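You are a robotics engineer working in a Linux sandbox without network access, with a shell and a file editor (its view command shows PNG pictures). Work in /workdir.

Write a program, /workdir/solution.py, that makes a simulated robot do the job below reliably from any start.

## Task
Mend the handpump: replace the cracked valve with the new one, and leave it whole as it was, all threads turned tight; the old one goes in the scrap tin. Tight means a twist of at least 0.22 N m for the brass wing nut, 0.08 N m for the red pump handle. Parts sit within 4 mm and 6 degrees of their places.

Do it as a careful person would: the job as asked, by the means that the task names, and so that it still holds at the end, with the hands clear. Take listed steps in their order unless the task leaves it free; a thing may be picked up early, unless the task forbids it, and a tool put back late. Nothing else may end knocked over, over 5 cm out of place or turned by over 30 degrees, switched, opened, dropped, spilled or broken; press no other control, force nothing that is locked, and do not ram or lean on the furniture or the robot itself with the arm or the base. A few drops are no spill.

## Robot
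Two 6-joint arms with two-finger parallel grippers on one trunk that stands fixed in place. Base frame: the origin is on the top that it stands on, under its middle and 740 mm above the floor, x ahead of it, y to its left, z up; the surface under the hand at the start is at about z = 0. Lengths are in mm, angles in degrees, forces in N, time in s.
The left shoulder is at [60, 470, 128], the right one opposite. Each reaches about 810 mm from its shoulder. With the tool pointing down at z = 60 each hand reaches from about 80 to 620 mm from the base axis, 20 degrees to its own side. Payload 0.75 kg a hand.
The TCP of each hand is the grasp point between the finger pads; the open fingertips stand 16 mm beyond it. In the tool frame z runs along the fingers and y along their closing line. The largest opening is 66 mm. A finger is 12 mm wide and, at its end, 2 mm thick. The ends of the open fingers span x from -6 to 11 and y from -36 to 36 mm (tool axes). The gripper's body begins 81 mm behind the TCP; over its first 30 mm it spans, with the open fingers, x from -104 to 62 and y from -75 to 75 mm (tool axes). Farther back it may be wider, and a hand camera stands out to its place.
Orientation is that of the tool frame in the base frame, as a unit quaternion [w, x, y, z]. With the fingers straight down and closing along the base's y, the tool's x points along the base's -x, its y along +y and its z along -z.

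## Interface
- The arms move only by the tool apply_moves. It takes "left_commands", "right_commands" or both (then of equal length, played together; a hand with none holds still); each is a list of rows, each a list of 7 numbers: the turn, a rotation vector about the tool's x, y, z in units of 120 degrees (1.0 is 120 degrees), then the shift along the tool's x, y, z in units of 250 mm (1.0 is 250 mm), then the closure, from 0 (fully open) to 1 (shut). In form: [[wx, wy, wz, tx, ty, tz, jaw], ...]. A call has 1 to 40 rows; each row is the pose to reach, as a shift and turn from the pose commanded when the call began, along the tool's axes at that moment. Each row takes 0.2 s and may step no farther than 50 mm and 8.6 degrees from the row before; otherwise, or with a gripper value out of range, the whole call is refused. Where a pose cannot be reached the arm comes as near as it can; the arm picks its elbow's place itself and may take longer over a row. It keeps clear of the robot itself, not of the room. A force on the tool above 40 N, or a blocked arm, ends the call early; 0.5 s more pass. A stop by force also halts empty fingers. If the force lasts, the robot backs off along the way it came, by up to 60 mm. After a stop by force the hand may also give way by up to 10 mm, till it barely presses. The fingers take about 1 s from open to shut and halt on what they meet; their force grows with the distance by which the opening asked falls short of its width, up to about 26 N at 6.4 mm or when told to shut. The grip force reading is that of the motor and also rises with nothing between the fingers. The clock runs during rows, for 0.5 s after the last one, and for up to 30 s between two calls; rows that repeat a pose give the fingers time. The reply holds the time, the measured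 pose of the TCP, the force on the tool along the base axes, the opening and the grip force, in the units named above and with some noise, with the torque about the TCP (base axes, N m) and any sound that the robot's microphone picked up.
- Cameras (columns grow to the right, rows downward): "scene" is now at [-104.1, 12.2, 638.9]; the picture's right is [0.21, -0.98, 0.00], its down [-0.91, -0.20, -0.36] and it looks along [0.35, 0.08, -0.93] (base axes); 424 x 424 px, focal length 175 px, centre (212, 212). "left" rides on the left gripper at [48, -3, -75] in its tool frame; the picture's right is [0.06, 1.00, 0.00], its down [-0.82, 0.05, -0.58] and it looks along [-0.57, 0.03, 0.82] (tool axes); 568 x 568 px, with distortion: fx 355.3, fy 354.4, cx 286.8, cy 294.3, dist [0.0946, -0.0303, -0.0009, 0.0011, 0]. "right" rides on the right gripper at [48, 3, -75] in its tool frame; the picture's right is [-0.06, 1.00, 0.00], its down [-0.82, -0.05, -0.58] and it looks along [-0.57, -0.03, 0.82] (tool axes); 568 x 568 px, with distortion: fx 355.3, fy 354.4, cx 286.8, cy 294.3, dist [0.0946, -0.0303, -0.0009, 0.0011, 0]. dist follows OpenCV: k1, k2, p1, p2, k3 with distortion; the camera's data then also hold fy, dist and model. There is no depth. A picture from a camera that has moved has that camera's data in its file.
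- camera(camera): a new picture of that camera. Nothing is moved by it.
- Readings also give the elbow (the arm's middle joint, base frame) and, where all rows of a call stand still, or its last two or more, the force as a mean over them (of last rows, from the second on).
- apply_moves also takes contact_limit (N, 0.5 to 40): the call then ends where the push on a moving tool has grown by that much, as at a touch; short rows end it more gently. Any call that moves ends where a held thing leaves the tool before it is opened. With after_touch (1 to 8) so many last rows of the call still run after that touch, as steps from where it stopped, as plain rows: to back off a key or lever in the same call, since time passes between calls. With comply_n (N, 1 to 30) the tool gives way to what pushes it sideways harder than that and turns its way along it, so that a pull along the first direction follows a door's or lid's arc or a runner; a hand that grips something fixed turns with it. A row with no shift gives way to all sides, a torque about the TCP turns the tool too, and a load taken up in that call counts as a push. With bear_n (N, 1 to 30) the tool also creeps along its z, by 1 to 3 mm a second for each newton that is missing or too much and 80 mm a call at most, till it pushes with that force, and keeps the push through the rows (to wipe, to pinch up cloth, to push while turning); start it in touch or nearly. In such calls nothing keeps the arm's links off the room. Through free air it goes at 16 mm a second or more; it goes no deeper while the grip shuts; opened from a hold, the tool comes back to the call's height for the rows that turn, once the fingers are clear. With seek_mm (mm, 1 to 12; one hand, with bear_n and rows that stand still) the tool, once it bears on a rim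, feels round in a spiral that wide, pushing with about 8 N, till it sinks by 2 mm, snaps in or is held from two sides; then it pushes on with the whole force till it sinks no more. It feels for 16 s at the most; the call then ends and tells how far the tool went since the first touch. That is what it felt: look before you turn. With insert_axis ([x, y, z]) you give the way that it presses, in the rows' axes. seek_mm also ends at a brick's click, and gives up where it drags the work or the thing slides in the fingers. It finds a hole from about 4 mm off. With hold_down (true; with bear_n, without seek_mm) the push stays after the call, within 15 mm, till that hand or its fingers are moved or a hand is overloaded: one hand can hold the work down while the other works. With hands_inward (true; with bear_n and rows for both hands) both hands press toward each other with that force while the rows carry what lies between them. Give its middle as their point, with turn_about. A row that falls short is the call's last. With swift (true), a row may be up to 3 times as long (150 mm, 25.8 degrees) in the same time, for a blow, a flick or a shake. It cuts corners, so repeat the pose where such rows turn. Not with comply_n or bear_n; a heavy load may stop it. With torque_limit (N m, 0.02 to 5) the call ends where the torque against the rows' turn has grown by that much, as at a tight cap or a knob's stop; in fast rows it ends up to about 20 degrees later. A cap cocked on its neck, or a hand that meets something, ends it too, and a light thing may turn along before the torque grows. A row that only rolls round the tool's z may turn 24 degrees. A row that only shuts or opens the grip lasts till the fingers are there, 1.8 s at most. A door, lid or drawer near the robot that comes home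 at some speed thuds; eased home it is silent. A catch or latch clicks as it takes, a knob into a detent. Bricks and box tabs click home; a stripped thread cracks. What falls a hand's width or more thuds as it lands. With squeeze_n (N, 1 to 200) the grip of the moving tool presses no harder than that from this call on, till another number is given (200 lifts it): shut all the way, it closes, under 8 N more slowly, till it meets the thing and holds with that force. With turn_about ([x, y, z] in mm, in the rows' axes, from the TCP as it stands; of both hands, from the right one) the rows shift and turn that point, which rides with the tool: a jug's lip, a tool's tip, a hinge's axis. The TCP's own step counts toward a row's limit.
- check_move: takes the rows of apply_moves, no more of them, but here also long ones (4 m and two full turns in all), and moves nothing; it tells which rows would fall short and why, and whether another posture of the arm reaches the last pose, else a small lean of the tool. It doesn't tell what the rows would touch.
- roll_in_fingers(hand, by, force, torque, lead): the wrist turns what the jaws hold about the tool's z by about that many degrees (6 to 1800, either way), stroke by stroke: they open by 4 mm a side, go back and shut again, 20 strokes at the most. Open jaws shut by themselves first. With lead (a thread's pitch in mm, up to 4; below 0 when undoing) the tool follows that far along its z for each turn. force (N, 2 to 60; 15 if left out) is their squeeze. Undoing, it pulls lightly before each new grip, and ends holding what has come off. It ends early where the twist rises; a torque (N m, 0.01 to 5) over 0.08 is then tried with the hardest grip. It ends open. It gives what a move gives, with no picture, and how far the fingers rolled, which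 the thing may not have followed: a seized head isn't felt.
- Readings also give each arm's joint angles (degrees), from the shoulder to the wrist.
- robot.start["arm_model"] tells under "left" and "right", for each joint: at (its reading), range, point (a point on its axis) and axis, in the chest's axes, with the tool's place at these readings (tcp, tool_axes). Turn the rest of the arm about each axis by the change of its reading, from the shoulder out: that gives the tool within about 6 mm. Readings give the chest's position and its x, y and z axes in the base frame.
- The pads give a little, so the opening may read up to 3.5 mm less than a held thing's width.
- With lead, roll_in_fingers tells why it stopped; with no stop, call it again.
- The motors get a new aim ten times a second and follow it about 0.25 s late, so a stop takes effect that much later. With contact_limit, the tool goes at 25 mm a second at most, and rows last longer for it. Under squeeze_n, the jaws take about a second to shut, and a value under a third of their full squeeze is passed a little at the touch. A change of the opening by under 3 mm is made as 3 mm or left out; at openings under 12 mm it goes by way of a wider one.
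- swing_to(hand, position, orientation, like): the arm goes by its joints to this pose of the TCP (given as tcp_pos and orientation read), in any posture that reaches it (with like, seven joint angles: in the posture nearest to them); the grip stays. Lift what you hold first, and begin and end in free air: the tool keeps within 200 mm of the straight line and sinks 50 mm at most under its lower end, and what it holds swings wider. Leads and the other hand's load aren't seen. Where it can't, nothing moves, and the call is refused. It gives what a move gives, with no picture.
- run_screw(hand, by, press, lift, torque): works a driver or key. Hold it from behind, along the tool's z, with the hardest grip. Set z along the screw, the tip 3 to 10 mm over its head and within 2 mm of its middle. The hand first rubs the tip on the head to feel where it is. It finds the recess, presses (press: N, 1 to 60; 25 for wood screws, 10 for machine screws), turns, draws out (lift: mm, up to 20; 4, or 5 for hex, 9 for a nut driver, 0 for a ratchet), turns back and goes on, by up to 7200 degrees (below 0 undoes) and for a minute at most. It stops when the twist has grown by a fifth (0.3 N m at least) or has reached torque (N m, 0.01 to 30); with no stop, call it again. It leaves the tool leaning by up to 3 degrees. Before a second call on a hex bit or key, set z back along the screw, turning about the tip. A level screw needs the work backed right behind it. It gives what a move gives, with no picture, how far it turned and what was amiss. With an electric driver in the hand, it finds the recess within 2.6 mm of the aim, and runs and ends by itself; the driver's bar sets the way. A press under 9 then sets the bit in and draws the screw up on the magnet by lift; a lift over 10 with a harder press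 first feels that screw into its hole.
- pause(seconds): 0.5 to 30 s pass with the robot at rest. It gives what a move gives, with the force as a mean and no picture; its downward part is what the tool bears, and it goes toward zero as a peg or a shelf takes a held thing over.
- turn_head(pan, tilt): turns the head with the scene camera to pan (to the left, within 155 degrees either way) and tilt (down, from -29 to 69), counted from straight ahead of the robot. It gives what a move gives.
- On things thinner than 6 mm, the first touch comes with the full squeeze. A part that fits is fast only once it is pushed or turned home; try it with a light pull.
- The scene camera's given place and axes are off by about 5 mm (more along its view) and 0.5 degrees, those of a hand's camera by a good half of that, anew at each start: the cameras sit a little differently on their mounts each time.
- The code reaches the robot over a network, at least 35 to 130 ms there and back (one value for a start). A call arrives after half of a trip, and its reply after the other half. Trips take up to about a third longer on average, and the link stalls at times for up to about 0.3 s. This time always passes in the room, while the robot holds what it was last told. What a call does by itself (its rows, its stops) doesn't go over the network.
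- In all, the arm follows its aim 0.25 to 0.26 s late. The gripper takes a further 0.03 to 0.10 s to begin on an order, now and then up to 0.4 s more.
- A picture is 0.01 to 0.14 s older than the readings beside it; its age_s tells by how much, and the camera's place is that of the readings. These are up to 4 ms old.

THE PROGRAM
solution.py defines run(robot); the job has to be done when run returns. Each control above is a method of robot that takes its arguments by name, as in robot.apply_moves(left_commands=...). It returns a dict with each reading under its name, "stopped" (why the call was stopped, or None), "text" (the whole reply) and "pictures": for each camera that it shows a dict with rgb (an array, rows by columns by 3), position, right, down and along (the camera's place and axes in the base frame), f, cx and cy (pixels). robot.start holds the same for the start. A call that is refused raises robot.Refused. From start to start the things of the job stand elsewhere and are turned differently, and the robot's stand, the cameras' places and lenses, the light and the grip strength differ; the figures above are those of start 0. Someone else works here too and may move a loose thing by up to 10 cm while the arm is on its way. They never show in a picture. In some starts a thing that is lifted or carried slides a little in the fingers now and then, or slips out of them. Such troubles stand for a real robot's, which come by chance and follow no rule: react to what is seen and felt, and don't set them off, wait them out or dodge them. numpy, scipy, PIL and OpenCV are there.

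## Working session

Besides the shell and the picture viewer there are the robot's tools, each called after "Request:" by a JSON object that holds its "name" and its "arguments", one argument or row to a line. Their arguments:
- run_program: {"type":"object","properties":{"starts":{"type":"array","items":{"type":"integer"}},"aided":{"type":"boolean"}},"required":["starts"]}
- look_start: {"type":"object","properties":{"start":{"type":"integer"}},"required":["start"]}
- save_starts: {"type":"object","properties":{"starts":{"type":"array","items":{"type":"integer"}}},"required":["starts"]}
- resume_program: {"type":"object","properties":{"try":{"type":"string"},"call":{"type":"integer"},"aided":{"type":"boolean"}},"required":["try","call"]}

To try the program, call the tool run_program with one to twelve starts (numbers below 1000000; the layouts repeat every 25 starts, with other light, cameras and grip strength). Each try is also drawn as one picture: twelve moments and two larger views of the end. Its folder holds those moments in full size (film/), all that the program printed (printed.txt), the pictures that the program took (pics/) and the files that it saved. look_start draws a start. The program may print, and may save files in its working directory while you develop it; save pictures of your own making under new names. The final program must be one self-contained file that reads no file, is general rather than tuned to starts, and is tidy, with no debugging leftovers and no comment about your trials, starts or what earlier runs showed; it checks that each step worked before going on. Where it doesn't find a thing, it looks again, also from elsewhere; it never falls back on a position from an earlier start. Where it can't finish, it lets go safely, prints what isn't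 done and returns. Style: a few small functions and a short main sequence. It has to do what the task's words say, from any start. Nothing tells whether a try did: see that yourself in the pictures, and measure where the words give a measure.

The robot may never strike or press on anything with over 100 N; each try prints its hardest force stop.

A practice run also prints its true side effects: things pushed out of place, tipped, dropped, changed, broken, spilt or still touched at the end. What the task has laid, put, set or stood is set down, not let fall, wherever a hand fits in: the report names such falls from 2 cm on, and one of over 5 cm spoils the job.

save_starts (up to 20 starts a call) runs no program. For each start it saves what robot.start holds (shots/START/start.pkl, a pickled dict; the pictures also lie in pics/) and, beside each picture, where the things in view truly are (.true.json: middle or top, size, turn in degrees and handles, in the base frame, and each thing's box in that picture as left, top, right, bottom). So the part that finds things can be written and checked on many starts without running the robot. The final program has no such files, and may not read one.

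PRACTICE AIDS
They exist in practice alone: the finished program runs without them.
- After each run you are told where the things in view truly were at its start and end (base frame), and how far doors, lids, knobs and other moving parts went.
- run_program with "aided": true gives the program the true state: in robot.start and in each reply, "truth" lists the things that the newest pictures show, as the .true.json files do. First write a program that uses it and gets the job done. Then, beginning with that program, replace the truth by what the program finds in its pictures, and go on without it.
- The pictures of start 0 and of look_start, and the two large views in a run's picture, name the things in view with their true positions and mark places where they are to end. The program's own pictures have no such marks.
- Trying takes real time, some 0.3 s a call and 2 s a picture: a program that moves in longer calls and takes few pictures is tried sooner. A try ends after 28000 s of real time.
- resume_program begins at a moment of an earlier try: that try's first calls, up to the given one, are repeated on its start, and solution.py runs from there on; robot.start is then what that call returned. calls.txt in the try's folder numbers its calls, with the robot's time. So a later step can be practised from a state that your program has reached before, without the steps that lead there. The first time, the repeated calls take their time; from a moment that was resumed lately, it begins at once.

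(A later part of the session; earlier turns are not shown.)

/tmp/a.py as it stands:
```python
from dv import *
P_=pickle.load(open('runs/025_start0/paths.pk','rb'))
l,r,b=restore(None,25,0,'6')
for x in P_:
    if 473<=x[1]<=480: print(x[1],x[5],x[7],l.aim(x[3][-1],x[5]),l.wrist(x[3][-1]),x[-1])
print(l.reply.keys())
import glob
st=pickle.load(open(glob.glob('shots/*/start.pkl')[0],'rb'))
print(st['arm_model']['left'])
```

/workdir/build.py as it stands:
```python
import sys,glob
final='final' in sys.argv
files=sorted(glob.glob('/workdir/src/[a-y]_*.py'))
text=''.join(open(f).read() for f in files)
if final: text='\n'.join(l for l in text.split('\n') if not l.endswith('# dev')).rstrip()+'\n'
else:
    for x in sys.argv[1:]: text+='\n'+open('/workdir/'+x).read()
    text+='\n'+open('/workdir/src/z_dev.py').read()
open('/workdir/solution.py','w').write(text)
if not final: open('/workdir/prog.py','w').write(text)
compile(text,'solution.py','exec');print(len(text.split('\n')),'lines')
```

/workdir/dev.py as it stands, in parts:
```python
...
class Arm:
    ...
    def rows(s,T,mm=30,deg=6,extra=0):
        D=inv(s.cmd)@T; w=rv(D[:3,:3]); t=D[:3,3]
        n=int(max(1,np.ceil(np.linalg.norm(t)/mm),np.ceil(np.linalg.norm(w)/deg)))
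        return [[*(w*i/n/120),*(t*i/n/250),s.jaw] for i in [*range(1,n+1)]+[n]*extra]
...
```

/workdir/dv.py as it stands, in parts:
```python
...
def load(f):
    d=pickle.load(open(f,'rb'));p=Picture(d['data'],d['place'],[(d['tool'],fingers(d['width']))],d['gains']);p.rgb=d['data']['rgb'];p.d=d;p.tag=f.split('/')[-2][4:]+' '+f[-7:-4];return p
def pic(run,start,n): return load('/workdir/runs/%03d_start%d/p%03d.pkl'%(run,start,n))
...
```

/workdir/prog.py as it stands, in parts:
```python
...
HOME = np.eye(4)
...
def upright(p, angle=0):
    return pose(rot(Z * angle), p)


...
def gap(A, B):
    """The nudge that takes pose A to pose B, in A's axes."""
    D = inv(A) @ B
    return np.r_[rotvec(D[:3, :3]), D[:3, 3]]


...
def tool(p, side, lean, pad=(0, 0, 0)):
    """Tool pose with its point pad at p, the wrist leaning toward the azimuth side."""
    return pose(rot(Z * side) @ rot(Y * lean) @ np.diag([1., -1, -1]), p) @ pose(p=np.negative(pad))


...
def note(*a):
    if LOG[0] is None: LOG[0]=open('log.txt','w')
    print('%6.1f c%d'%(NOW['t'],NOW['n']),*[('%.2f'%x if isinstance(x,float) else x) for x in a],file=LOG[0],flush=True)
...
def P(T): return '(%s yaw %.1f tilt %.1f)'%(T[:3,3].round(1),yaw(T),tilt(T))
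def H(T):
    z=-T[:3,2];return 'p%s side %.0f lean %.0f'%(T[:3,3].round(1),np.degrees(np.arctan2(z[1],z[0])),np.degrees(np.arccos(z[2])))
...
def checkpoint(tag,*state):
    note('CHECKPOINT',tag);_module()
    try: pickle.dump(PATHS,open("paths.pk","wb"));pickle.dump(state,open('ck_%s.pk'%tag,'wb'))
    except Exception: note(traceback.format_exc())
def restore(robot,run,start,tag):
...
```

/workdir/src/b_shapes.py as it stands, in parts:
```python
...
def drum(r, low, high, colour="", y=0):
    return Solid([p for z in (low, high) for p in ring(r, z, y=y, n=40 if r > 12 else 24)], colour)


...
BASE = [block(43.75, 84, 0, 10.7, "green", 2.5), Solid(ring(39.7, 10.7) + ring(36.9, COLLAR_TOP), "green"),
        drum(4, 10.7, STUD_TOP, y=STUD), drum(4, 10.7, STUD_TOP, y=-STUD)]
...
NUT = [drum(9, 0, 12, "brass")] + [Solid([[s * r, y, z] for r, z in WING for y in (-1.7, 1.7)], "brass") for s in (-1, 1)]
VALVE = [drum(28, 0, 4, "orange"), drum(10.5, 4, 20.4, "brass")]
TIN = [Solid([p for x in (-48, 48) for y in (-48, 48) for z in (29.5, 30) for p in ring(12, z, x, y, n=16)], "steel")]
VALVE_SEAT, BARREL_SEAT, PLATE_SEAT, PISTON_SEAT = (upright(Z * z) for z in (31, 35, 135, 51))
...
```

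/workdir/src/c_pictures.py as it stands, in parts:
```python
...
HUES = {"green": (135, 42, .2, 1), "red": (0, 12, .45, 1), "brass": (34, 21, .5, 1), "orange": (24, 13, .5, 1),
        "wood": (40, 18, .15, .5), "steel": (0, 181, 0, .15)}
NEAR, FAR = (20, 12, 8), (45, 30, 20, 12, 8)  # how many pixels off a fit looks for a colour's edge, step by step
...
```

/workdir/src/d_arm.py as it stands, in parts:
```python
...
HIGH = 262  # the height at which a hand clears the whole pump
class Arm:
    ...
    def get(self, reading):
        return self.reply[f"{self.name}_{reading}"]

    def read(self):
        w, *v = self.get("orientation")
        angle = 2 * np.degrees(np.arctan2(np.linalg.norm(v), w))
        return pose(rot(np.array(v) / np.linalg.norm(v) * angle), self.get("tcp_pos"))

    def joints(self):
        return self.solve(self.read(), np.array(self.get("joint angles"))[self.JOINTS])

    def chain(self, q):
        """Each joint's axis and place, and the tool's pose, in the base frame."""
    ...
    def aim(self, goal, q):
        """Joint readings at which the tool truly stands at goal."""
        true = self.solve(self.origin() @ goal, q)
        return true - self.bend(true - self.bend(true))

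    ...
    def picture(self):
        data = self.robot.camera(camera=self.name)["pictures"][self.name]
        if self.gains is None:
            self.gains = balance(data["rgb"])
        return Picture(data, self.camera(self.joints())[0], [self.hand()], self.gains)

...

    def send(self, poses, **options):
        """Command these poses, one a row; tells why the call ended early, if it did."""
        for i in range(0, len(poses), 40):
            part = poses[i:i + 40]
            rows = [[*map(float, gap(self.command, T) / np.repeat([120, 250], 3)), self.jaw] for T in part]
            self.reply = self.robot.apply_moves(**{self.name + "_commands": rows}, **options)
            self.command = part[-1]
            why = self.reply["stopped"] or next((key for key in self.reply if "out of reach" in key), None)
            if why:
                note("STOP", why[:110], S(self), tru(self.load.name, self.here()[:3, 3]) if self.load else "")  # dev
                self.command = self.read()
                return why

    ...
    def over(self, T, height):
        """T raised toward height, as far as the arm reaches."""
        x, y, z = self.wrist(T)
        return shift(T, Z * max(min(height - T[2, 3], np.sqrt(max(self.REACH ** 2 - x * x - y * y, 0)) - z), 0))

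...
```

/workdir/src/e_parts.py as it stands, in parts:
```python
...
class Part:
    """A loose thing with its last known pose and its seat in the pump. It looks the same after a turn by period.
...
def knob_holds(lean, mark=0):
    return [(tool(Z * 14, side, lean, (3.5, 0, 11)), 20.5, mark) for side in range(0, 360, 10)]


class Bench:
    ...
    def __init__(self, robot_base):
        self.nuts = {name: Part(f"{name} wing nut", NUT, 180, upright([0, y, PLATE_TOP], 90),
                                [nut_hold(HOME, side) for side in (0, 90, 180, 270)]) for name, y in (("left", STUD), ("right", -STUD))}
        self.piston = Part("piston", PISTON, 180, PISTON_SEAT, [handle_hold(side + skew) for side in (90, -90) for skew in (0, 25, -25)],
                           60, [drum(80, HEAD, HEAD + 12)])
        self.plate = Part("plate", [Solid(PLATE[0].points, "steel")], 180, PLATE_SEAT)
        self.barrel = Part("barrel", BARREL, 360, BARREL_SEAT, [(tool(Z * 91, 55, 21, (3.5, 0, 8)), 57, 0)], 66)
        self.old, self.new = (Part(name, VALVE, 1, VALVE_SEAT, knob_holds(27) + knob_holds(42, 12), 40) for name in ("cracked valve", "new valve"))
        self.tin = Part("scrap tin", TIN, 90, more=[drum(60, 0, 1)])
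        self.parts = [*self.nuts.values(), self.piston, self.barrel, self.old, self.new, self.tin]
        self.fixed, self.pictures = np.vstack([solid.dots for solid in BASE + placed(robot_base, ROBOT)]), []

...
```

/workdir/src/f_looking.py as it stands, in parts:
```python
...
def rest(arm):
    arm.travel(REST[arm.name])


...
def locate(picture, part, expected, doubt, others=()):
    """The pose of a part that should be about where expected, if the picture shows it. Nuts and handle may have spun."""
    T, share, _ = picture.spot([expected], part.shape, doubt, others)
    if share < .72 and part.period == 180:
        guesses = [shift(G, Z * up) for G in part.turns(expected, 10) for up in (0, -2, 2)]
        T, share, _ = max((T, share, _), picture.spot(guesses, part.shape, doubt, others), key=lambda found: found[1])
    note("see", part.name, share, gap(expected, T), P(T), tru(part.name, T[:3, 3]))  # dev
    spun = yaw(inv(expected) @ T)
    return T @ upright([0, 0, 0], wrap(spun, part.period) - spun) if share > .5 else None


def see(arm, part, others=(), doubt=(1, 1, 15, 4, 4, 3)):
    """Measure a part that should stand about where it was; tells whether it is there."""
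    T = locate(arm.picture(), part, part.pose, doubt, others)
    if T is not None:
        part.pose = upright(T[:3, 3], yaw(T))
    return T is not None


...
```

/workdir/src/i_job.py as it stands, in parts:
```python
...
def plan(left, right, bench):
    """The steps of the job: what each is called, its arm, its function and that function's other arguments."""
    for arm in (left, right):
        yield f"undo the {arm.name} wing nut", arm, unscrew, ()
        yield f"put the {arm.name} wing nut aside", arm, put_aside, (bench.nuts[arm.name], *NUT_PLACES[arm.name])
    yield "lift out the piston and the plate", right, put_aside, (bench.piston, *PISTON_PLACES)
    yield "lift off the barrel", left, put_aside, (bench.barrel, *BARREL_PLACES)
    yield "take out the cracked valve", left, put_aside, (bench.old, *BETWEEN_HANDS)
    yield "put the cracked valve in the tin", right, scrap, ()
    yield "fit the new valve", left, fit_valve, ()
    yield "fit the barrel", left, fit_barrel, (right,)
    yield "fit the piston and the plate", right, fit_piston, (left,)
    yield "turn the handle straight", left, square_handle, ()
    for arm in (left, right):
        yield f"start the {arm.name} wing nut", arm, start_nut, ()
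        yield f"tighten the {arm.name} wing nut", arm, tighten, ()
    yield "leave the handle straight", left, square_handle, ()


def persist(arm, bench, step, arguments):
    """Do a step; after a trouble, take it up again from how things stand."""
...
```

```bash
cd /workdir; echo $PYTHONPATH; python3 /tmp/a.py
```

```text
473 [  74.71  -32.56  117.37   22.6   110.04 -116.12] [  75.11  -32.14  118.18   23.13  109.91 -116.25] [  74.92  -32.28  117.65   22.57  109.39 -116.03] [  48.89 -181.58  312.41] None
474 [  74.92  -32.21  117.57   22.84  109.44 -116.23] [  75.29  -31.88  118.44   23.11  109.09 -116.17] [  74.92  -32.28  117.65   22.57  109.39 -116.03] [  48.89 -181.58  312.41] None
475 [  74.67  -19.84  149.57   23.08   68.18 -133.29] [  74.67  -19.84  149.57   23.08   68.18 -133.29] [  74.59  -18.04  149.86   23.16   66.53 -134.46] [  49.99 -181.57  105.8 ] left hand out of reach, approached as far as the arm can
477 [  74.72  -19.81  149.63   23.11   68.09 -133.28] [  74.72  -19.81  149.63   23.11   68.09 -133.28] [  74.35  -15.32  151.17   23.88   62.89 -136.42] [  50.75 -181.31   91.84] left hand out of reach, approached as far as the arm can
478 [  74.7   -19.84  149.67   23.11   68.08 -133.3 ] [  74.7   -19.84  149.67   23.11   68.08 -133.3 ] [  74.35  -15.32  151.17   23.88   62.89 -136.42] [  50.75 -181.31   91.84] left hand out of reach, approached as far as the arm can
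479 [  74.77  -19.78  149.64   23.07   68.13 -133.21] [  74.77  -19.78  149.64   23.07   68.13 -133.21] [  74.35  -15.32  151.17   23.88   62.89 -136.42] [  50.75 -181.31   91.84] left hand out of reach, approached as far as the arm can
480 [  74.69  -19.73  149.67   23.15   68.14 -133.34] [  74.69  -19.73  149.67   23.15   68.14 -133.34] [  74.35  -15.32  151.17   23.88   62.89 -136.42] [  50.75 -181.31   91.84] left hand out of reach, approached as far as the arm can
dict_keys(['stopped', 'text', 't', 'left_tcp_pos', 'left_orientation', 'left_force', 'left_torque', 'left_grip_width', 'left_gripper_force', 'left_joint angles', 'left_elbow', 'right_tcp_pos', 'right_orientation', 'right_force', 'right_torque', 'right_grip_width', 'right_gripper_force', 'right_joint angles', 'right_elbow', "left joints allow a turn about the tool's z of", 'chest position', 'chest axes', 'head pan, tilt', 'stops so far', 'truth', 'pictures'])
{'at': [20.6, -21.42, 0.0, 86.63, -0.06, 115.75, 20.53], 'range': [[-175.0, 175.0], [-104.0, 70.0], [0.0, 0.0], [2.0, 178.0], [-175.0, 175.0], [-105.0, 126.0], [-175.0, 175.0]], 'point': [[60.0, 470.0, -48.0], [60.0, 470.0, 0.0], [60.0, 470.0, 0.0], [9.3, 489.1, 301.1], [179.3, 425.2, 384.9], [264.2, 393.2, 426.9], [262.6, 393.9, 322.1]], 'axis': [[0.0, 0.0, -1.0], [0.3519, 0.936, 0.0], [0.0, 0.0, 0.0], [0.3519, 0.936, 0.0], [-0.8497, 0.3195, -0.4194], [0.3515, 0.9362, 0.001], [0.0153, -0.0068, 0.9999]], 'slides': [False, False, False, False, False, False, False], 'tcp': [261.3, 394.6, 227.2], 'tool_axes': [[-0.9999, -0.0001, 0.0145], [0.0, 1.0, 0.0068], [-0.0145, 0.0068, -0.9999]]}
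```

```bash
cd /workdir; cat > /tmp/a.py <<'E'
from dv import *
for f in sorted(glob.glob('runs/02[45]*/paths.pk')):
    P_=pickle.load(open(f,'rb'))
    x=max(P_,key=lambda x:x[5][2]);print(f,x[0],x[1],x[5],H(x[4]),x[-1])
E
python3 /tmp/a.py; cat pl.py | head -60
```

```text
runs/024_start0/paths.pk left 7 [  56.71  -21.98  164.94  111.86   29.69 -134.36] p[ -4.6 123.7  75.1] side 90 lean 55 None
runs/024_start10/paths.pk left 7 [  58.44  -22.1   164.67  116.27   28.08 -138.68] p[ -3.9 121.9  75.8] side 90 lean 55 None
runs/024_start3/paths.pk left 7 [  53.12  -22.76  164.54  114.12   32.23 -133.12] p[ -2.5 122.8  76. ] side 90 lean 54 None
runs/024_start5/paths.pk left 7 [  56.86  -22.32  165.03  112.56   29.49 -137.12] p[ -5.2 123.8  75.1] side 90 lean 55 None
runs/025_start0/paths.pk left 7 [  57.12  -21.88  165.21  113.6    29.36 -135.74] p[ -4.9 123.6  74.3] side 90 lean 55 None
runs/025_start10/paths.pk left 7 [  58.01  -22.22  164.85  115.7    28.54 -138.26] p[ -4.5 122.2  75.9] side 90 lean 55 None
runs/025_start13/paths.pk left 7 [  62.36  -22.35  165.27  119.28   25.04 -143.15] p[ -4.2 122.2  74.6] side 90 lean 55 None
runs/025_start21/paths.pk left 7 [  59.1   -22.18  164.63  113.26   27.24 -137.79] p[ -0.2 120.5  76.3] side 90 lean 55 None
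runs/025_start5/paths.pk left 7 [  57.05  -22.35  164.92  111.91   29.52 -136.92] p[ -5.9 124.5  74.9] side 90 lean 55 None
runs/025_start9/paths.pk left 7 [  58.22  -22.17  164.1   113.43   29.17 -133.39] p[ -2.8 121.   77.2] side 90 lean 55 None
# offline planner on the new code, pump frame
from prog import *
import prog,pickle
prog.LOG[0]=open('/dev/null','w')
LAY={k:v for k,v in pickle.load(open('/workdir/v/layouts.pkl','rb')).items() if k<25}
O=np.array([130,80,0.])
class Rb: start=pickle.load(open('/workdir/shots/0/start.pkl','rb'))
ARM={n:Arm(Rb,n) for n in('left','right')}
for a in ARM.values(): a.pump=pose(p=O)
LIM=np.array([[-66,76],[-104,70],[2,178],[-175,175],[-105,126],[-175,175.]])
def boxpts(lo,hi,st=7):
    g=np.stack(np.meshgrid(*[np.linspace(a,b,max(2,int((b-a)/st)+2)) for a,b in zip(lo,hi)]),-1).reshape(-1,3)
    return g[((g==lo)|(g==hi)).any(1)]
_H={}
def handpts(w):
    w=round(w)
    if w not in _H:
        F=[]
        for z in np.arange(16,-75,-3.):
            hx=np.interp(z,[-75,-50,-6,16],[30,30,13,5]);cx=np.interp(z,[-50,16],[0,3.5]);inner=w/2+(16-z)*.04;outer=w/2+np.interp(z,[-75,-52,16],[29,29,2])
            F+=[[cx+a*hx,s*y,z] for a in(-1,-.5,0,.5,1) for s in(-1,1) for y in(inner,outer)]
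        _H[w]=np.vstack([F,boxpts([-22,-75,-105],[22,75,-74]),boxpts([35,-20,-100],[62,20,-73]),boxpts([-104,-35,-150],[-40,35,-93],12),boxpts([-40,-35,-240],[40,35,-105],12)])
    return _H[w]
def sbox(P,lo,hi):
    d=np.maximum(np.array(lo)-P,P-hi);return np.linalg.norm(np.maximum(d,0),axis=1)+np.minimum(d.max(1),0)
def scyl(P,x,y,r,z0,z1):
    d=np.c_[np.hypot(P[:,0]-x,P[:,1]-y)-r,np.maximum(z0-P[:,2],P[:,2]-z1)];return np.linalg.norm(np.maximum(d,0),axis=1)+np.minimum(d.max(1),0)
LEAF={s:inv(pose(rot(Z*(L['leaf'][1]+90)),[*L['leaf'][0],0]-O)@pose(rot(Y*29),[-96.5,0,0])) for s,L in LAY.items()}
TIN={s:inv(upright([*L['tin'][0],0]-O,L['tin'][1])) for s,L in LAY.items() if L['tin']}
OB=dict(table=lambda P:P[:,2]+20*(P[:,2]>0),base=lambda P:np.minimum(sbox(P,[-44,-84,0],[44,84,11]),scyl(P,0,0,39,0,40.5)),
 studs=lambda P:np.minimum(scyl(P,0,-60,4,0,157),scyl(P,0,60,4,0,157)),barrel=lambda P:np.minimum(scyl(P,0,0,29,0,135),sbox(P,[-78,-11,85],[-20,11,121])),
 plate=lambda P:sbox(P,[-29,-75,135],[29,75,147]),rod=lambda P:scyl(P,0,0,5,135,215),handle=lambda P:sbox(P,[-9,-36,213],[9,36,228]),
 mast=lambda P:np.minimum(scyl(P,-130,-80,52,0,45),scyl(P,-130,-80,32,0,700)),ring=lambda P:scyl(P,150,-240,26,0,36))
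TOP=('handle','rod','plate');BARE=TOP+('barrel',)
def ik(name,T,q0=None):
    A=ARM[name];G=A.origin()@T;w=G[:3,3]-200*G[:3,2];best=None
    q1=np.degrees(np.arctan2(A.point[0][1]-w[1],w[0]-60))
    for q4,q5 in ((0,90),(50,50),(-50,50)) if q0 is None else [(0,0)]:
        q=A.solve(G,np.array([q1,0,100,q4,q5,0.]) if q0 is None else q0)
        if q0 is None: q[3:]=(q[3:]+180)%360-180
        e=np.abs(gap(G,A.chain(q)[2])).max();m=np.minimum(q-LIM[:,0],LIM[:,1]-q).min()
        if e<.5 and (best is None or (m>0)+(q[4]>0)*.5>best[0]): best=((m>0)+(q[4]>0)*.5,q,m)
        if best and best[0]==1.5: break
    return best[1:] if best else (None,-99)
def body(name,T,w,q):
    Pn=apply(T,handpts(w));n0=len(Pn);r=np.zeros(n0)
    if q is not None:
        pt=ARM[name].chain(q)[1]-O;t=np.linspace(0,1,15)[:,None]
        Pn=np.vstack([Pn]+[pt[i]+(pt[i+1]-pt[i])*t for i in(1,2,3)]);r=np.r_[r,np.full(45,35)]
    return Pn,r,n0
def check(name,T,w,skip=(),starts=range(25),q0=None,extra={}):
    q,m=ik(name,T,q0);Pn,r,n0=body(name,T,w,q)
    d={k:(f(Pn)-r).min() for k,f in {**OB,**extra}.items() if k not in skip}
    d['bases']=min(scyl(Pn[:n0],-70,y,100,0,90).min() for y in(390,-550))
    lf=[(sbox(apply(LEAF[s],Pn),[0,-210,0],[40,210,303])-r).min() for s in starts];d['leaf%d'%list(starts)[np.argmin(lf)]]=min(lf)
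    low=Pn[:n0][Pn[:n0,2]<70]
    if len(low) and 'tin' not in skip: d['tin']=min([sbox(apply(TIN[s],low),[-60,-60,0],[60,60,30]).min() for s in starts if s in TIN] or [99])
    return q,m,d
def show(tag,name,T,w,n=3,**k):
    q,m,d=check(name,T,w,**k)
```

```bash
cd /workdir; python3 - <<'E'
import re
def sub(f,a,b,n=1):
    s=open(f).read();assert s.count(a)>=1,(f,a);open(f,'w').write(s.replace(a,b) if n==0 else s.replace(a,b,n))
sub('src/b_shapes.py','''VALVE = [drum(28, 0, 4, "orange"), drum(10.5, 4, 20.4, "brass")]''','''VALVE = [drum(28, 0, 4, "orange"), drum(10.5, 4, 20.4, "brass")]
OLD_VALVE = [drum(28, 0, 4), drum(10.5, 4, 20.4, "patina")]''')
sub('src/c_pictures.py','''"wood": (40, 18, .15, .5), "steel"''','''"patina": (112, 28, .13, .4), "wood": (40, 18, .15, .5), "steel"''')
sub('src/e_parts.py','''        self.old, self.new = (Part(name, VALVE, 1, VALVE_SEAT, knob_holds(27) + knob_holds(42, 12), 40) for name in ("cracked valve", "new valve"))''',
'''        self.old = Part("cracked valve", OLD_VALVE, 1, VALVE_SEAT, knob_holds(27) + knob_holds(42, 12), 40)
        self.new = Part("new valve", VALVE, 1, VALVE_SEAT, self.old.holds, 40)''')
sub('src/f_looking.py','''    T, share, _ = picture.spot([expected], part.shape, doubt, others)
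''','''    others = [*others, (HOME, BASE)]
    T, share, _ = picture.spot([expected], part.shape, doubt, others)
''')
sub('src/i_job.py','''    yield "lift out the piston''','''    yield "turn the handle straight", left, square_handle, ()
    yield "lift out the piston''')
sub('src/d_arm.py','''            rows = [[*map(float, gap(self.command, T) / np.repeat([120, 250], 3)), self.jaw] for T in part]
            self.reply = self.robot.apply_moves(**{self.name + "_commands": rows}, **options)''','''            self.reply = self.robot.apply_moves(**self.rows(part), **options)''')
sub('src/d_arm.py','''    def send(self, poses''','''    def rows(self, poses):
        return {self.name + "_commands": [[*map(float, gap(self.command, T) / np.repeat([120, 250], 3)), self.jaw] for T in poses]}

    def send(self, poses''')
E
cat > x5.py <<'E'
import os
START=int(os.getcwd().split('start')[1].split('_')[0]) if 'start' in os.getcwd() else 0
RESUME={5:(25,'6',7,17)}
_first=run
def extra(robot,left,right,bench):
    for spot,side,lean in (((-108,238),-18,27),((-108,238),0,42),((-108,238),-30,42),((-108,238),-30,55),((-60,170),70,27)):
        T=upright([*spot,0])@tool(Z*14,side,lean,(3.5,0,11));q=left.joints()
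        r=robot.check_move(**left.rows([left.chain(left.aim(G,q))[2] for G in(left.over(T,HIGH),T)]));note('CHECK',spot,side,lean,{k:v for k,v in r.items() if k!='truth'})
def run(robot):
    if not robot.start.get('t'): return _first(robot)
    r,tag,first,last=RESUME[START];left,right,bench=restore(robot,r,START,tag);NOW['t']=robot.start['t']
    extra(robot,left,right,bench)
    steps=list(plan(left,right,bench))
    for i,(name,arm,step,arguments) in enumerate(steps):
        if not first<=i<=last: continue
        checkpoint(str(i),left,right,bench);persist(arm,bench,step,arguments)
        if i+1==len(steps) or steps[i+1][1] is not arm: rest(arm)
E
python3 build.py x5.py; cat > /tmp/a.py <<'E'
from dv import *
l,r,b=restore(None,25,5,'6')
for s,n in ((5,75),(10,85),(21,83)):
    p=pic(25,s,n);print(p.spot([VALVE_SEAT],OLD_VALVE,(1,1,15,4,4,3),[(HOME,BASE)])[1],P(locate(p,b.old,VALVE_SEAT,(1,1,15,4,4,3))))
E
python3 /tmp/a.py
```

```text
1181 lines
0.8260869565217391 ([ 3.   0.4 33.3] yaw -0.1 tilt 0.5)
0.8518518518518519 ([-1.9 -0.5 29. ] yaw -0.3 tilt 0.4)
0.9857142857142858 ([ 3.   0.2 33.5] yaw 0.3 tilt 0.5)
```

```bash
cd /workdir; sed -i 's/def see(arm, part, others=(), doubt=(1, 1, 15, 4, 4, 3))/def see(arm, part, others=(), doubt=(1, 1, 15, 4, 4, 1))/' src/f_looking.py; python3 build.py x5.py
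```

```text
1181 lines
```

Request:
{"name": "resume_program", "arguments": {
  "try": "025_start5",
  "call": 430,
  "aided": true
}}

```text
start 5: the program ran to its end; ended at 1189 s after 537 calls; force stops 114, the hardest at 68 N; side effects: none; picture: runs/027_start5/film.png
truly, at the start (base frame, mm): new valve middle [7.0, 229.0, 11.0], turned -55.0 degrees; pump barrel middle [105.0, 80.0, 85.0], turned -90.0 degrees; pump piston middle [130.0, 80.0, 130.0], turned -90.0 degrees; pump head plate middle [130.0, 80.0, 141.0], turned -90.0 degrees; brass wing nut middle [130.0, 140.0, 158.0], turned -90.0 degrees; brass wing nut middle [130.0, 20.0, 158.0], turned -90.0 degrees; red pump handle middle [130.0, 80.0, 215.0], turned -90.0 degrees; cis scrap top [49.0, -147.0, 4.0], turned -77.0 degrees; leaflet middle [302.0, 281.0, 133.0], turned -92.0 degrees; press ring middle [280.0, -160.0, 18.0], turned -98.0 degrees
truly, at the end (base frame, mm): new valve middle [130.0, 79.0, 41.0], turned -104.0 degrees; pump barrel middle [-73.0, 107.0, 50.0], turned -107.0 degrees; pump head plate middle [400.0, -298.0, 30.0], turned -81.0 degrees; brass wing nut middle [60.0, 311.0, 12.0], turned 163.0 degrees; red pump handle middle [401.0, -298.0, 164.0], turned -65.0 degrees; cracked valve middle [40.0, -140.0, 15.0], turned 120.0 degrees; cis scrap top [49.0, -147.0, 4.0], turned -77.0 degrees; press ring middle [280.0, -160.0, 18.0], turned -98.0 degrees; scrap tin middle [49.0, -147.0, 15.0], turned -77.0 degrees; leaflet middle [302.0, 281.0, 133.0], turned -92.0 degrees
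<run_path>.Trouble: the left arm was held up
t 1188.8
```

```bash
cd /workdir; grep "CHECK " runs/027_start5/log.txt | cut -c1-700; ./lg 27 5 "CHECKP|take|TROUBLE|see |grip|place|insert|line_up|learn" 200 | head -90
```

```text
 622.9 c1 CHECK (-108, 238) -18 27 {'stopped': None, 'text': "left hand would fall short: row 2 (row 2: the arm would meet the robot's body; short by 49.0 mm and 0.0 degrees; no clear posture reaches the last pose from here; it does with the tool turned by [12.0, 7.0, -5.0] degrees about the base axes)", 'left hand would fall short': "row 2 (row 2: the arm would meet the robot's body; short by 49.0 mm and 0.0 degrees; no clear posture reaches the last pose from here; it does with the tool turned by [12.0, 7.0, -5.0] degrees about the base axes)", 'pictures': {}}
 622.9 c2 CHECK (-108, 238) 0 42 {'stopped': None, 'text': "left hand would fall short: row 2 (row 2: the arm would meet the robot's body; short by 68.0 mm and 0.0 degrees; no clear posture reaches the last pose from here; it does with the tool turned by [22.0, -1.0, -20.0] degrees about the base axes)", 'left hand would fall short': "row 2 (row 2: the arm would meet the robot's body; short by 68.0 mm and 0.0 degrees; no clear posture reaches the last pose from here; it does with the tool turned by [22.0, -1.0, -20.0] degrees about the base axes)", 'pictures': {}}
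 622.9 c3 CHECK (-108, 238) -30 42 {'stopped': None, 'text': 'every row is in reach', 'every row is in reach': '', 'pictures': {}}
 622.9 c4 CHECK (-108, 238) -30 55 {'stopped': None, 'text': 'every row is in reach', 'every row is in reach': '', 'pictures': {}}
 622.9 c5 CHECK (-60, 170) 70 27 {'stopped': None, 'text': 'every row is in reach', 'every row is in reach': '', 'pictures': {}}
622.9 c5 CHECKPOINT 7
622.9 c5 take cracked valve 6.47 p[1.9 0. 56.4] side -0 lean 27
631.7 c11 see cracked valve 0.61 [0.08 0.13 -2.11 1.29 0.51 0.18] ([1.3 0.5 31.2] yaw -2.1 t0.2) T[valve [0, 0, 41] yaw -90.0 t0 z [30.0, 51.0]]
635.0 c14 grip cracked valve 20.50 [0.16 -0.29 0.19 -0.09 0.44 -0.77] p[3.4 0.5 56.2] side -0 lean 27 F[0.1, -0.7, 2.9] M[0.0, -0.02, -0.07] w20.6/33.2
635.0 c15 see cracked valve 0.77 [0.22 -1.58 -0.11 -0.28 0.03 -0.13] ([1. 0.5 31.1] yaw -0.2 t1.6) T[valve [0, 0, 41] yaw -90.0 t0 z [30.0, 51.0]]
635.0 c15 place cracked valve ([195. -158. 0.] yaw 144.8 t0.0) 0.0 p[192.4 -156.2 25.1] side 145 lean 29
647.9 c19 see cracked valve 0.74 [-0.01 -0.07 2.05 -0.76 -0.48 -0.85] ([194.5 -157.3 18.1] yaw 147.2 t0.1) T[valve [193, -159, 29] yaw 55.0 t2 z [17.0, 40.0]]
656.6 c28 see cracked valve 0.77 [0.16 -0.1 -2.55 0.5 -0.29 0.48] ([194.6 -159.3 0.5] yaw 141.7 t0.2) T[valve [193, -160, 11] yaw 54.0 t0 z [0.0, 21.0]]
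664.5 c30 CHECKPOINT 8
664.5 c30 take cracked valve 22 p[191.9 -163.2 25. ] side -125 lean 42
672.8 c35 see cracked valve 0.64 [0.37 -0.06 -3.83 0.91 3.15 -0.13] ([192. -161.4 0.4] yaw 140.9 t0.4) T[valve [193, -160, 11] yaw 54.0 t0 z [0.0, 21.0]]
679.9 c42 grip cracked valve 20.50 [0.17 -0.22 -0.69 -1.09 -0.98 -0.24] p[190.4 -164.6 26.9] side -125 lean 42 F[-0.6, 1.4, 0.3] M[-0.01, -0.04, 0.01] w20.6/32.6
686.9 c47 TROUBLE the right arm was held up p[-118.8 -230.7 295.1] side -53 lean 48 F[0.6, 0.3, 0.7] M[-0.1, 0.0, 0.03] w20.6/33.1
697.3 c56 see scrap tin 0.99 [-0.04 -0.65 -0.12 0.58 -3.15 -1.85] ([-82.9 -226.3 -1.8] yaw 13.2 t0.7) T[tin [-81, -227, 15] yaw -77.0 t0 z [0.0, 30.0]]
697.3 c57 see cracked valve 0.66 [0.65 0.28 1.61 -0.67 -0.89 0.72] ([-85.3 -222.6 73.4] yaw -148.2 t0.5) T[valve [-85, -223, 83] yaw 119.0 t0 z [72.0, 94.0]]
707.1 c67 see cracked valve 0.67 [-0.05 -0.05 -5.57 -0.19 0.36 1.13] ([-90.4 -219.4 5.1] yaw -154.7 t0.1) T[valve [-90, -220, 15] yaw 120.0 t0 z [4.0, 25.0]]
714.4 c69 CHECKPOINT 9
714.4 c69 take new valve 22 p[-119.7 149.6 24.5] side 18 lean 42
720.8 c73 see new valve 0.67 [-0.48 0.71 1.52 1.04 0.73 0.84] ([-123.2 148.9 0.8] yaw -0.9 t0.9) T[valve [-123, 149, 11] yaw -55.0 t0 z [0.0, 21.0]]
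724.9 c77 grip new valve 20.50 [0.13 -0.11 0.38 -0.5 -0.79 -0.37] p[-118.8 151.1 25.4] side 17 lean 42 F[1.1, 0.5, 3.6] M[0.0, -0.02, -0.03] w20.6/33.1
724.9 c78 see new valve 0.87 [0.2 -0.97 1.96 0.32 -0.33 -0.48] ([-123.1 149.3 0.4] yaw -0.9 t1.0) T[valve [-123, 149, 11] yaw -55.0 t0 z [0.0, 21.0]]
724.9 c78 place new valve ([10. 150. 0.] yaw 65.2 t0.0) 0.0 p[10. 155.1 24.9] side 85 lean 43
738.3 c84 see new valve 0.78 [-0.25 0.13 1.98 -0.19 -0.15 0.02] ([10.7 149.9 18.9] yaw 67.5 t0.6) T[valve [10, 150, 29] yaw 13.0 t1 z [18.0, 40.0]]
748.2 c94 see new valve 0.71 [0.04 0.02 -0.02 0.1 0.42 0.57] ([8.2 147.8 0.6] yaw 65.1 t0.0) T[valve [8, 148, 11] yaw 12.0 t0 z [0.0, 21.0]]
748.2 c94 take new valve 22 p[7.7 149.6 26. ] side 105 lean 27
758.5 c100 see new valve 0.75 [0.27 -0.22 -0.06 0.71 0.3 0.51] ([8.2 148.6 1.1] yaw 65.1 t0.4) T[valve [8, 148, 11] yaw 12.0 t0 z [0.0, 21.0]]
763.5 c105 grip new valve 20.50 [-0.04 0.12 0.4 0.39 -0.2 0.36] p[7.5 150.2 26. ] side 105 lean 27 F[0.5, 2.1, 1.0] M[-0.04, -0.02, -0.06] w20.6/32.7
763.5 c106 see new valve 0.85 [0.99 -1.24 -2. -0.04 -0.49 -1.11] ([8.4 148.3 -0. ] yaw 63.1 t1.6) T[valve [8, 148, 11] yaw 12.0 t0 z [0.0, 21.0]]
765.5 c107 TROUBLE the new valve slipped from the left hand p[6.6 149.8 73.9] side 105 lean 27 F[0.3, 1.0, -2.0] M[-0.04, -0.02, -0.02] w0.0/25.1
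766.9 c108 take new valve 22 p[7.2 149.8 73.2] side 105 lean 27
775.3 c113 see new valve 0.15 [-0.06 0.19 -3.27 0.81 0.53 -0.13] ([7.5 149. 47.7] yaw 61.5 t0.2) T[valve [7, 149, 11] yaw 7.0 t0 z [0.0, 21.0]]
781.4 c116 take new valve 22 p[5.6 150.9 25.4] side 110 lean 27
788.8 c120 see new valve 0.79 [-0.21 0.16 2.26 1.27 0.22 1.02] ([7.5 149.4 1. ] yaw 1.8 t0.3) T[valve [7, 149, 11] yaw 7.0 t0 z [0.0, 21.0]]
793.0 c124 grip new valve 20.50 [-0.3 -0.04 -0.19 0.86 0.01 0.04] p[6.8 152.7 25.8] side 111 lean 27 F[-0.4, -0.7, 0.2] M[-0.02, -0.03, -0.03] w20.5/32.9
793.0 c125 see new valve 0.88 [1.15 0.98 -0.23 0.12 0.43 -0.95] ([8.1 150. 0.1] yaw -0.4 t1.5) T[valve [8, 150, 11] yaw 7.0 t0 z [0.0, 21.0]]
807.5 c131 learn left 0.72 [0.06 0.1 0.23 0.17 -0.19 1.44]
807.5 c131 see new valve 0.75 [0.34 -0.06 -0.76 -0.18 0.24 -0.52] ([1.4 -0.5 55. ] yaw -112.5 t0.5) T[valve [1, -1, 66] yaw -104.0 t1 z [54.0, 77.0]]
807.5 c131 line_up [0.51 0.08 0.46 -0.02 1.51 11.54]
809.0 c133 learn left 0.76 [0.19 0.4 0.21 0.93 -0.06 0.47]
809.0 c133 see new valve 0.85 [-0.15 -0.15 -0.66 0.15 -0.19 -0.21] ([0.3 -0.2 43.2] yaw -112.6 t0.4) T[valve [0, 0, 54] yaw -105.0 t2 z [42.0, 66.0]]
809.0 c133 line_up [0.06 -0.37 0.34 0.12 0.35 -0.3 ]
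816.2 c142 see new valve 0.79 [0.79 0.41 -0.03 0.12 -0.22 -1.23] ([-0.5 -0.7 29.8] yaw -111.5 t0.9) T[valve [0, -1, 41] yaw -104.0 t1 z [30.0, 52.0]]
816.2 c142 insert new valve (0, 0) ([-0.3 -0.7 31. ] yaw -111.4 t0.5) T[valve [0, -1, 41] yaw -104.0 t1 z [30.0, 52.0]]
817.8 c143 CHECKPOINT 10
817.8 c143 take barrel 22 p[42.9 -149.1 99.9] side 21 lean 21
825.8 c148 see barrel 0.76 [-0.19 -0.13 -0.1 -0.81 -0.08 -0.44] ([42.5 -148.6 -0.3] yaw -34.2 t0.2) T[barrel [22, -135, 50] yaw -124.0 t0 z [0.0, 100.0]]
830.3 c152 grip barrel 57 [0.07 -0.21 0.43 0.56 -1.16 1.21] p[42.3 -147.3 97.1] side 20 lean 21 F[-0.4, 0.9, 3.5] M[0.18, 0.06, 0.01] w57.4/32.6
830.3 c153 see barrel 0.87 [-0.24 -0.36 -1.18 1.18 -0.29 0.04] ([42.9 -148.2 -0.2] yaw -35.3 t0.4) T[barrel [22, -134, 50] yaw -124.0 t0 z [0.0, 100.0]]
846.9 c163 learn right 0.74 [-0.12 0.02 0.1 0.15 -0.32 -0.04]
846.9 c163 see barrel 0.87 [0.31 0.19 1.44 0.86 -1.41 2.32] ([2.3 -0.4 56.1] yaw 1.6 t0.5) T[barrel [-22, -1, 106] yaw -88.0 t0 z [56.0, 156.0]]
846.9 c163 line_up [0.54 0.04 1.64 2.33 -0.39 12.58]
852.0 c169 learn right 0.77 [-0.04 -0.03 0.15 0.28 0.55 0.89]
852.0 c169 see barrel 0.76 [-0.51 -0.26 -0.11 0.06 1.09 -0.47] ([0.1 0.5 43. ] yaw -0.1 t0.7) T[barrel [-26, 1, 91] yaw -90.0 t0 z [41.0, 142.0]]
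852.0 c169 line_up [-0.64 -0.34 -0.13 0.11 0.48 -0.49]
858.1 c177 see barrel 0.76 [0.45 -0.38 -0.01 1.04 1.17 0.88] ([0.1 -0.7 37.9] yaw 0.2 t0.9) T[barrel [-26, 0, 85] yaw -90.0 t1 z [34.0, 136.0]]
858.1 c177 insert barrel (0, 0) ([-1. -1.9 37. ] yaw 0.2 t1.2) T[barrel [-26, 0, 85] yaw -90.0 t1 z [34.0, 136.0]]
859.3 c179 learn right 0.69 [0.16 -0.06 0.11 0.47 1.25 1.06]
859.3 c179 see barrel 0.74 [-0.44 0.07 -0.14 1.07 -0.96 0.84] ([1.3 -0.3 42.7] yaw -0.3 t1.1) T[barrel [-25, 1, 90] yaw -90.0 t1 z [39.0, 141.0]]
859.3 c179 line_up [-0.97 -0.49 -0.31 1.31 -0.29 -0.83]
862.1 c183 learn right 0.68 [0.33 0.05 0.1 0.31 1.33 0.54]
862.1 c183 see barrel 0.70 [0.51 -0.21 -0.13 0.14 0.24 0.81] ([0.4 -0.7 44.2] yaw -0.2 t0.3) T[barrel [-26, 0, 91] yaw -90.0 t1 z [40.0, 142.0]]
862.1 c183 line_up [0.23 -0.18 -0.23 0.41 -0.69 0.74]
870.2 c193 learn right 0.67 [0.29 -0.04 0.1 0.5 1.44 1.11]
870.2 c193 see barrel 0.76 [0.2 -0.17 -0.18 0.78 -0.1 0.62] ([1.6 -0.6 44.4] yaw 0.0 t0.4) T[barrel [-26, 0, 90] yaw -89.0 t1 z [40.0, 141.0]]
870.2 c193 line_up [0.22 -0.29 0.02 1.61 -0.62 0.86]
878.0 c203 learn right 0.69 [0.27 -0.11 0.08 0.58 1.48 1.32]
878.0 c203 see barrel 0.77 [0.15 -0.31 0.17 0.51 0.12 0.26] ([1.9 -0.6 44.7] yaw 0.3 t0.5) T[barrel [-26, 0, 90] yaw -89.0 t1 z [39.0, 141.0]]
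878.0 c203 line_up [0.06 -0.48 0.27 1.85 -0.61 1.23]
889.9 c218 see barrel 0.52 [0.43 -1.54 -1.43 2.58 0.22 -0.45] ([0.2 -2.9 40.7] yaw -0.5 t0.5) T[barrel [-27, -1, 85] yaw -88.0 t2 z [33.0, 137.0]]
889.9 c218 insert barrel (0, 0) ([-2.4 -3.2 41.2] yaw 0.9 t1.2) T[barrel [-27, -1, 85] yaw -88.0 t2 z [33.0, 137.0]]
890.9 c220 learn right 0.67 [0.22 -0.16 0.09 0.71 1.45 1.72]
890.9 c220 see barrel 0.61 [-0.27 -2.43 2.07 2.64 1.49 -0.38] ([1.1 1.3 41.3] yaw 2.7 t1.7) T[barrel [-27, -1, 86] yaw -87.0 t1 z [35.0, 137.0]]
890.9 c220 line_up [0.05 -1.72 2.69 0.07 1.27 -2.23]
899.1 c230 learn right 0.65 [0.38 -0.13 -0.01 0.56 1.62 0.88]
899.1 c230 see barrel 0.79 [1.06 -0.71 0.47 1.15 1.68 -0.27] ([1.5 1.9 43.4] yaw 0.6 t1.0) T[barrel [-25, 0, 88] yaw -89.0 t1 z [38.0, 139.0]]
899.1 c230 line_up [0.88 -0.55 0.55 0.47 1.92 -0.08]
906.2 c239 learn right 0.64 [0.32 -0.14 -0.02 0.56 1.53 0.92]
906.2 c239 see barrel 0.74 [0.79 -0.35 0.36 0.31 1.14 0.24] ([1. 1.6 43.8] yaw 0.3 t0.8) T[barrel [-26, 0, 89] yaw -90.0 t1 z [38.0, 140.0]]
906.2 c239 line_up [0.79 -0.24 0.25 -0.05 1.59 0.34]
910.6 c245 learn right 0.68 [0.3 -0.17 -0.03 0.6 1.55 1. ]
910.6 c245 see barrel 0.77 [1.08 -0.39 0.61 0.45 1.95 -0.15] ([1.1 1.8 43.4] yaw 0.7 t1.2) T[barrel [-26, 0, 88] yaw -89.0 t1 z [37.0, 139.0]]
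910.6 c245 line_up [1.18 -0.35 0.71 0.08 1.8 -0.11]
918.4 c255 see barrel 0.63 [1.15 0.08 0.07 1.83 0.58 -0.09] ([1.4 -2. 41. ] yaw 0.2 t0.6) T[barrel [-26, -1, 86] yaw -89.0 t1 z [35.0, 136.0]]
918.4 c255 insert barrel (1, 0) ([-0.5 -2.5 41.1] yaw 0.1 t0.6) T[barrel [-26, -1, 86] yaw -89.0 t1 z [35.0, 136.0]]
919.4 c257 learn right 0.64 [0.31 -0.15 -0.03 0.59 1.42 1.05]
919.4 c257 see barrel 0.72 [0.72 0.01 0.74 -0.02 1.71 0.06] ([1. 2. 42.5] yaw 0.8 t0.7) T[barrel [-25, 0, 87] yaw -89.0 t1 z [36.0, 138.0]]
919.4 c257 line_up [0.69 -0.08 0.81 2.01 2.01 -0.96]
927.3 c267 learn right 0.65 [0.28 -0.15 -0.03 0.67 1.45 1.14]
927.3 c267 see barrel 0.64 [1.04 -0.37 1.4 1.14 1.23 -0.45] ([1.1 1.4 43.1] yaw 1.2 t1.1) T[barrel [-26, -1, 88] yaw -89.0 t1 z [37.0, 138.0]]
927.3 c267 line_up [0.99 -0.51 1.24 2.09 1.41 -0.42]
```

```bash
cd /workdir; ./lg 27 5 "." 210 10 | sed -n 1,60p; ./lg 27 5 "STOP" 250 | head -5
```

```text
817.8 c143 CHECKPOINT 10
817.8 c143 take barrel 22 p[42.9 -149.1 99.9] side 21 lean 21
825.8 c148 PIC 22 left
825.8 c148 see barrel 0.76 [-0.19 -0.13 -0.1 -0.81 -0.08 -0.44] ([42.5 -148.6 -0.3] yaw -34.2 t0.2) T[barrel [22, -135, 50] yaw -124.0 t0 z [0.0, 100.0]]
830.3 c152 grip barrel 57 [0.07 -0.21 0.43 0.56 -1.16 1.21] p[42.3 -147.3 97.1] side 20 lean 21 F[-0.4, 0.9, 3.5] M[0.18, 0.06, 0.01] w57.4/32.6
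830.3 c153 PIC 23 left
830.3 c153 see barrel 0.87 [-0.24 -0.36 -1.18 1.18 -0.29 0.04] ([42.9 -148.2 -0.2] yaw -35.3 t0.4) T[barrel [22, -134, 50] yaw -124.0 t0 z [0.0, 100.0]]
846.9 c163 PIC 24 right
846.9 c163 learn right 0.74 [-0.12 0.02 0.1 0.15 -0.32 -0.04]
846.9 c163 see barrel 0.87 [0.31 0.19 1.44 0.86 -1.41 2.32] ([2.3 -0.4 56.1] yaw 1.6 t0.5) T[barrel [-22, -1, 106] yaw -88.0 t0 z [56.0, 156.0]]
846.9 c163 line_up [0.54 0.04 1.64 2.33 -0.39 12.58]
852.0 c169 PIC 25 right
852.0 c169 learn right 0.77 [-0.04 -0.03 0.15 0.28 0.55 0.89]
852.0 c169 see barrel 0.76 [-0.51 -0.26 -0.11 0.06 1.09 -0.47] ([0.1 0.5 43. ] yaw -0.1 t0.7) T[barrel [-26, 1, 91] yaw -90.0 t0 z [41.0, 142.0]]
852.0 c169 line_up [-0.64 -0.34 -0.13 0.11 0.48 -0.49]
853.1 c170 down 2.00 [-0.03 -0.14 0.13 -0.4 -0.5 -1.3 ] [-1.6, -0.1, -5.0]
853.9 c171 down 4.00 [0.01 -0.02 -0.05 -0.09 -0.21 -2.71] [0.0, -0.6, -4.3]
854.7 c172 down 6.00 [-0.03 0.11 0.1 0.12 -0.32 -4.01] [0.6, -0.7, -4.3]
855.6 c173 down 8.00 [-0.02 0.14 0.25 0.33 0.37 -5.81] [-0.5, 0.0, -4.2]
856.4 c174 down 10.00 [-0.32 -0.02 0.31 -0.07 -0.53 -6.61] [0.4, 0.1, 0.2]
857.3 c175 down 12.00 [-0.39 0.07 0.2 -0.46 -1.33 -6. ] [1.3, 1.4, 3.2]
858.1 c177 PIC 26 right
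858.1 c177 see barrel 0.76 [0.45 -0.38 -0.01 1.04 1.17 0.88] ([0.1 -0.7 37.9] yaw 0.2 t0.9) T[barrel [-26, 0, 85] yaw -90.0 t1 z [34.0, 136.0]]
858.1 c177 insert barrel (0, 0) ([-1. -1.9 37. ] yaw 0.2 t1.2) T[barrel [-26, 0, 85] yaw -90.0 t1 z [34.0, 136.0]]
859.3 c179 PIC 27 right
859.3 c179 learn right 0.69 [0.16 -0.06 0.11 0.47 1.25 1.06]
859.3 c179 see barrel 0.74 [-0.44 0.07 -0.14 1.07 -0.96 0.84] ([1.3 -0.3 42.7] yaw -0.3 t1.1) T[barrel [-25, 1, 90] yaw -90.0 t1 z [39.0, 141.0]]
859.3 c179 line_up [-0.97 -0.49 -0.31 1.31 -0.29 -0.83]
862.1 c183 PIC 28 right
862.1 c183 learn right 0.68 [0.33 0.05 0.1 0.31 1.33 0.54]
862.1 c183 see barrel 0.70 [0.51 -0.21 -0.13 0.14 0.24 0.81] ([0.4 -0.7 44.2] yaw -0.2 t0.3) T[barrel [-26, 0, 91] yaw -90.0 t1 z [40.0, 142.0]]
862.1 c183 line_up [0.23 -0.18 -0.23 0.41 -0.69 0.74]
870.2 c193 PIC 29 right
870.2 c193 learn right 0.67 [0.29 -0.04 0.1 0.5 1.44 1.11]
870.2 c193 see barrel 0.76 [0.2 -0.17 -0.18 0.78 -0.1 0.62] ([1.6 -0.6 44.4] yaw 0.0 t0.4) T[barrel [-26, 0, 90] yaw -89.0 t1 z [40.0, 141.0]]
870.2 c193 line_up [0.22 -0.29 0.02 1.61 -0.62 0.86]
878.0 c203 PIC 30 right
878.0 c203 learn right 0.69 [0.27 -0.11 0.08 0.58 1.48 1.32]
878.0 c203 see barrel 0.77 [0.15 -0.31 0.17 0.51 0.12 0.26] ([1.9 -0.6 44.7] yaw 0.3 t0.5) T[barrel [-26, 0, 90] yaw -89.0 t1 z [39.0, 141.0]]
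878.0 c203 line_up [0.06 -0.48 0.27 1.85 -0.61 1.23]
886.5 c213 down 2.00 [-0.02 0.14 0.24 0.01 -1.01 -1.5 ] [5.2, -4.0, -3.7]
887.4 c214 down 4.00 [0.08 0.19 0.23 0.01 -1.12 -2.8 ] [4.7, -2.1, 0.3]
888.2 c215 down 6.00 [-0.09 0.23 0.14 0.02 -1.32 -2.9 ] [5.1, -1.9, 2.3]
889.0 c216 down 8.00 [-0.39 0.6 0.27 0.15 -1.62 -2.89] [5.3, 0.0, 5.9]
889.9 c218 PIC 31 right
889.9 c218 see barrel 0.52 [0.43 -1.54 -1.43 2.58 0.22 -0.45] ([0.2 -2.9 40.7] yaw -0.5 t0.5) T[barrel [-27, -1, 85] yaw -88.0 t2 z [33.0, 137.0]]
889.9 c218 insert barrel (0, 0) ([-2.4 -3.2 41.2] yaw 0.9 t1.2) T[barrel [-27, -1, 85] yaw -88.0 t2 z [33.0, 137.0]]
890.9 c220 PIC 32 right
890.9 c220 learn right 0.67 [0.22 -0.16 0.09 0.71 1.45 1.72]
890.9 c220 see barrel 0.61 [-0.27 -2.43 2.07 2.64 1.49 -0.38] ([1.1 1.3 41.3] yaw 2.7 t1.7) T[barrel [-27, -1, 86] yaw -87.0 t1 z [35.0, 137.0]]
890.9 c220 line_up [0.05 -1.72 2.69 0.07 1.27 -2.23]
899.1 c230 PIC 33 right
899.1 c230 learn right 0.65 [0.38 -0.13 -0.01 0.56 1.62 0.88]
899.1 c230 see barrel 0.79 [1.06 -0.71 0.47 1.15 1.68 -0.27] ([1.5 1.9 43.4] yaw 0.6 t1.0) T[barrel [-25, 0, 88] yaw -89.0 t1 z [38.0, 139.0]]
899.1 c230 line_up [0.88 -0.55 0.55 0.47 1.92 -0.08]
906.2 c239 PIC 34 right
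906.2 c239 learn right 0.64 [0.32 -0.14 -0.02 0.56 1.53 0.92]
906.2 c239 see barrel 0.74 [0.79 -0.35 0.36 0.31 1.14 0.24] ([1. 1.6 43.8] yaw 0.3 t0.8) T[barrel [-26, 0, 89] yaw -90.0 t1 z [38.0, 140.0]]
906.2 c239 line_up [0.79 -0.24 0.25 -0.05 1.59 0.34]
910.6 c245 PIC 35 right
680.9 c43 STOP right hand out of reach, approached as far as the arm can p[188.8 -164.3 28. ] side -125 lean 42 F[0.1, 1.0, -1.5] M[0.02, 0.01, -0.02] w20.6/32.9 T[valve [192, -161, 12] yaw 54.0 t0 z [1.0, 23.0]]
682.3 c44 STOP right hand out of reach, approached as far as the arm can p[186.9 -162.7 39.5] side -124 lean 43 F[0.2, 1.2, -0.9] M[-0.01, -0.04, 0.0] w20.6/32.7 T[valve [191, -160, 23] yaw 55.0 t0 z [12.0, 33.0]]
685.1 c45 STOP right hand out of reach, approached as far as the arm can p[-108.9 -238.8 309.9] side -59 lean 49 F[0.5, 0.2, -2.0] M[0.03, 0.0, -0.01] w20.6/33.0 T[valve [-112, -232, 295] yaw 125.0 t8 z [279.0, 311.0]]
686.9 c47 STOP right hand out of reach, approached as far as the arm can p[-118.8 -230.7 295.1] side -53 lean 48 F[0.6, 0.3, 0.7] M[-0.1, 0.0, 0.03] w20.6/33.1 T[valve [-123, -225, 280] yaw 128.0 t6 z [266.0, 294.0]]
765.5 c107 STOP  6 (left hand): the held thing left the tool p[6.6 149.8 73.9] side 105 lean 27 F[0.3, 1.0, -2.0] M[-0.04, -0.02, -0.02] w0.0/25.1 T[valve [7, 149, 11] yaw 7.0 t0 z [0.0, 21.0]]
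```

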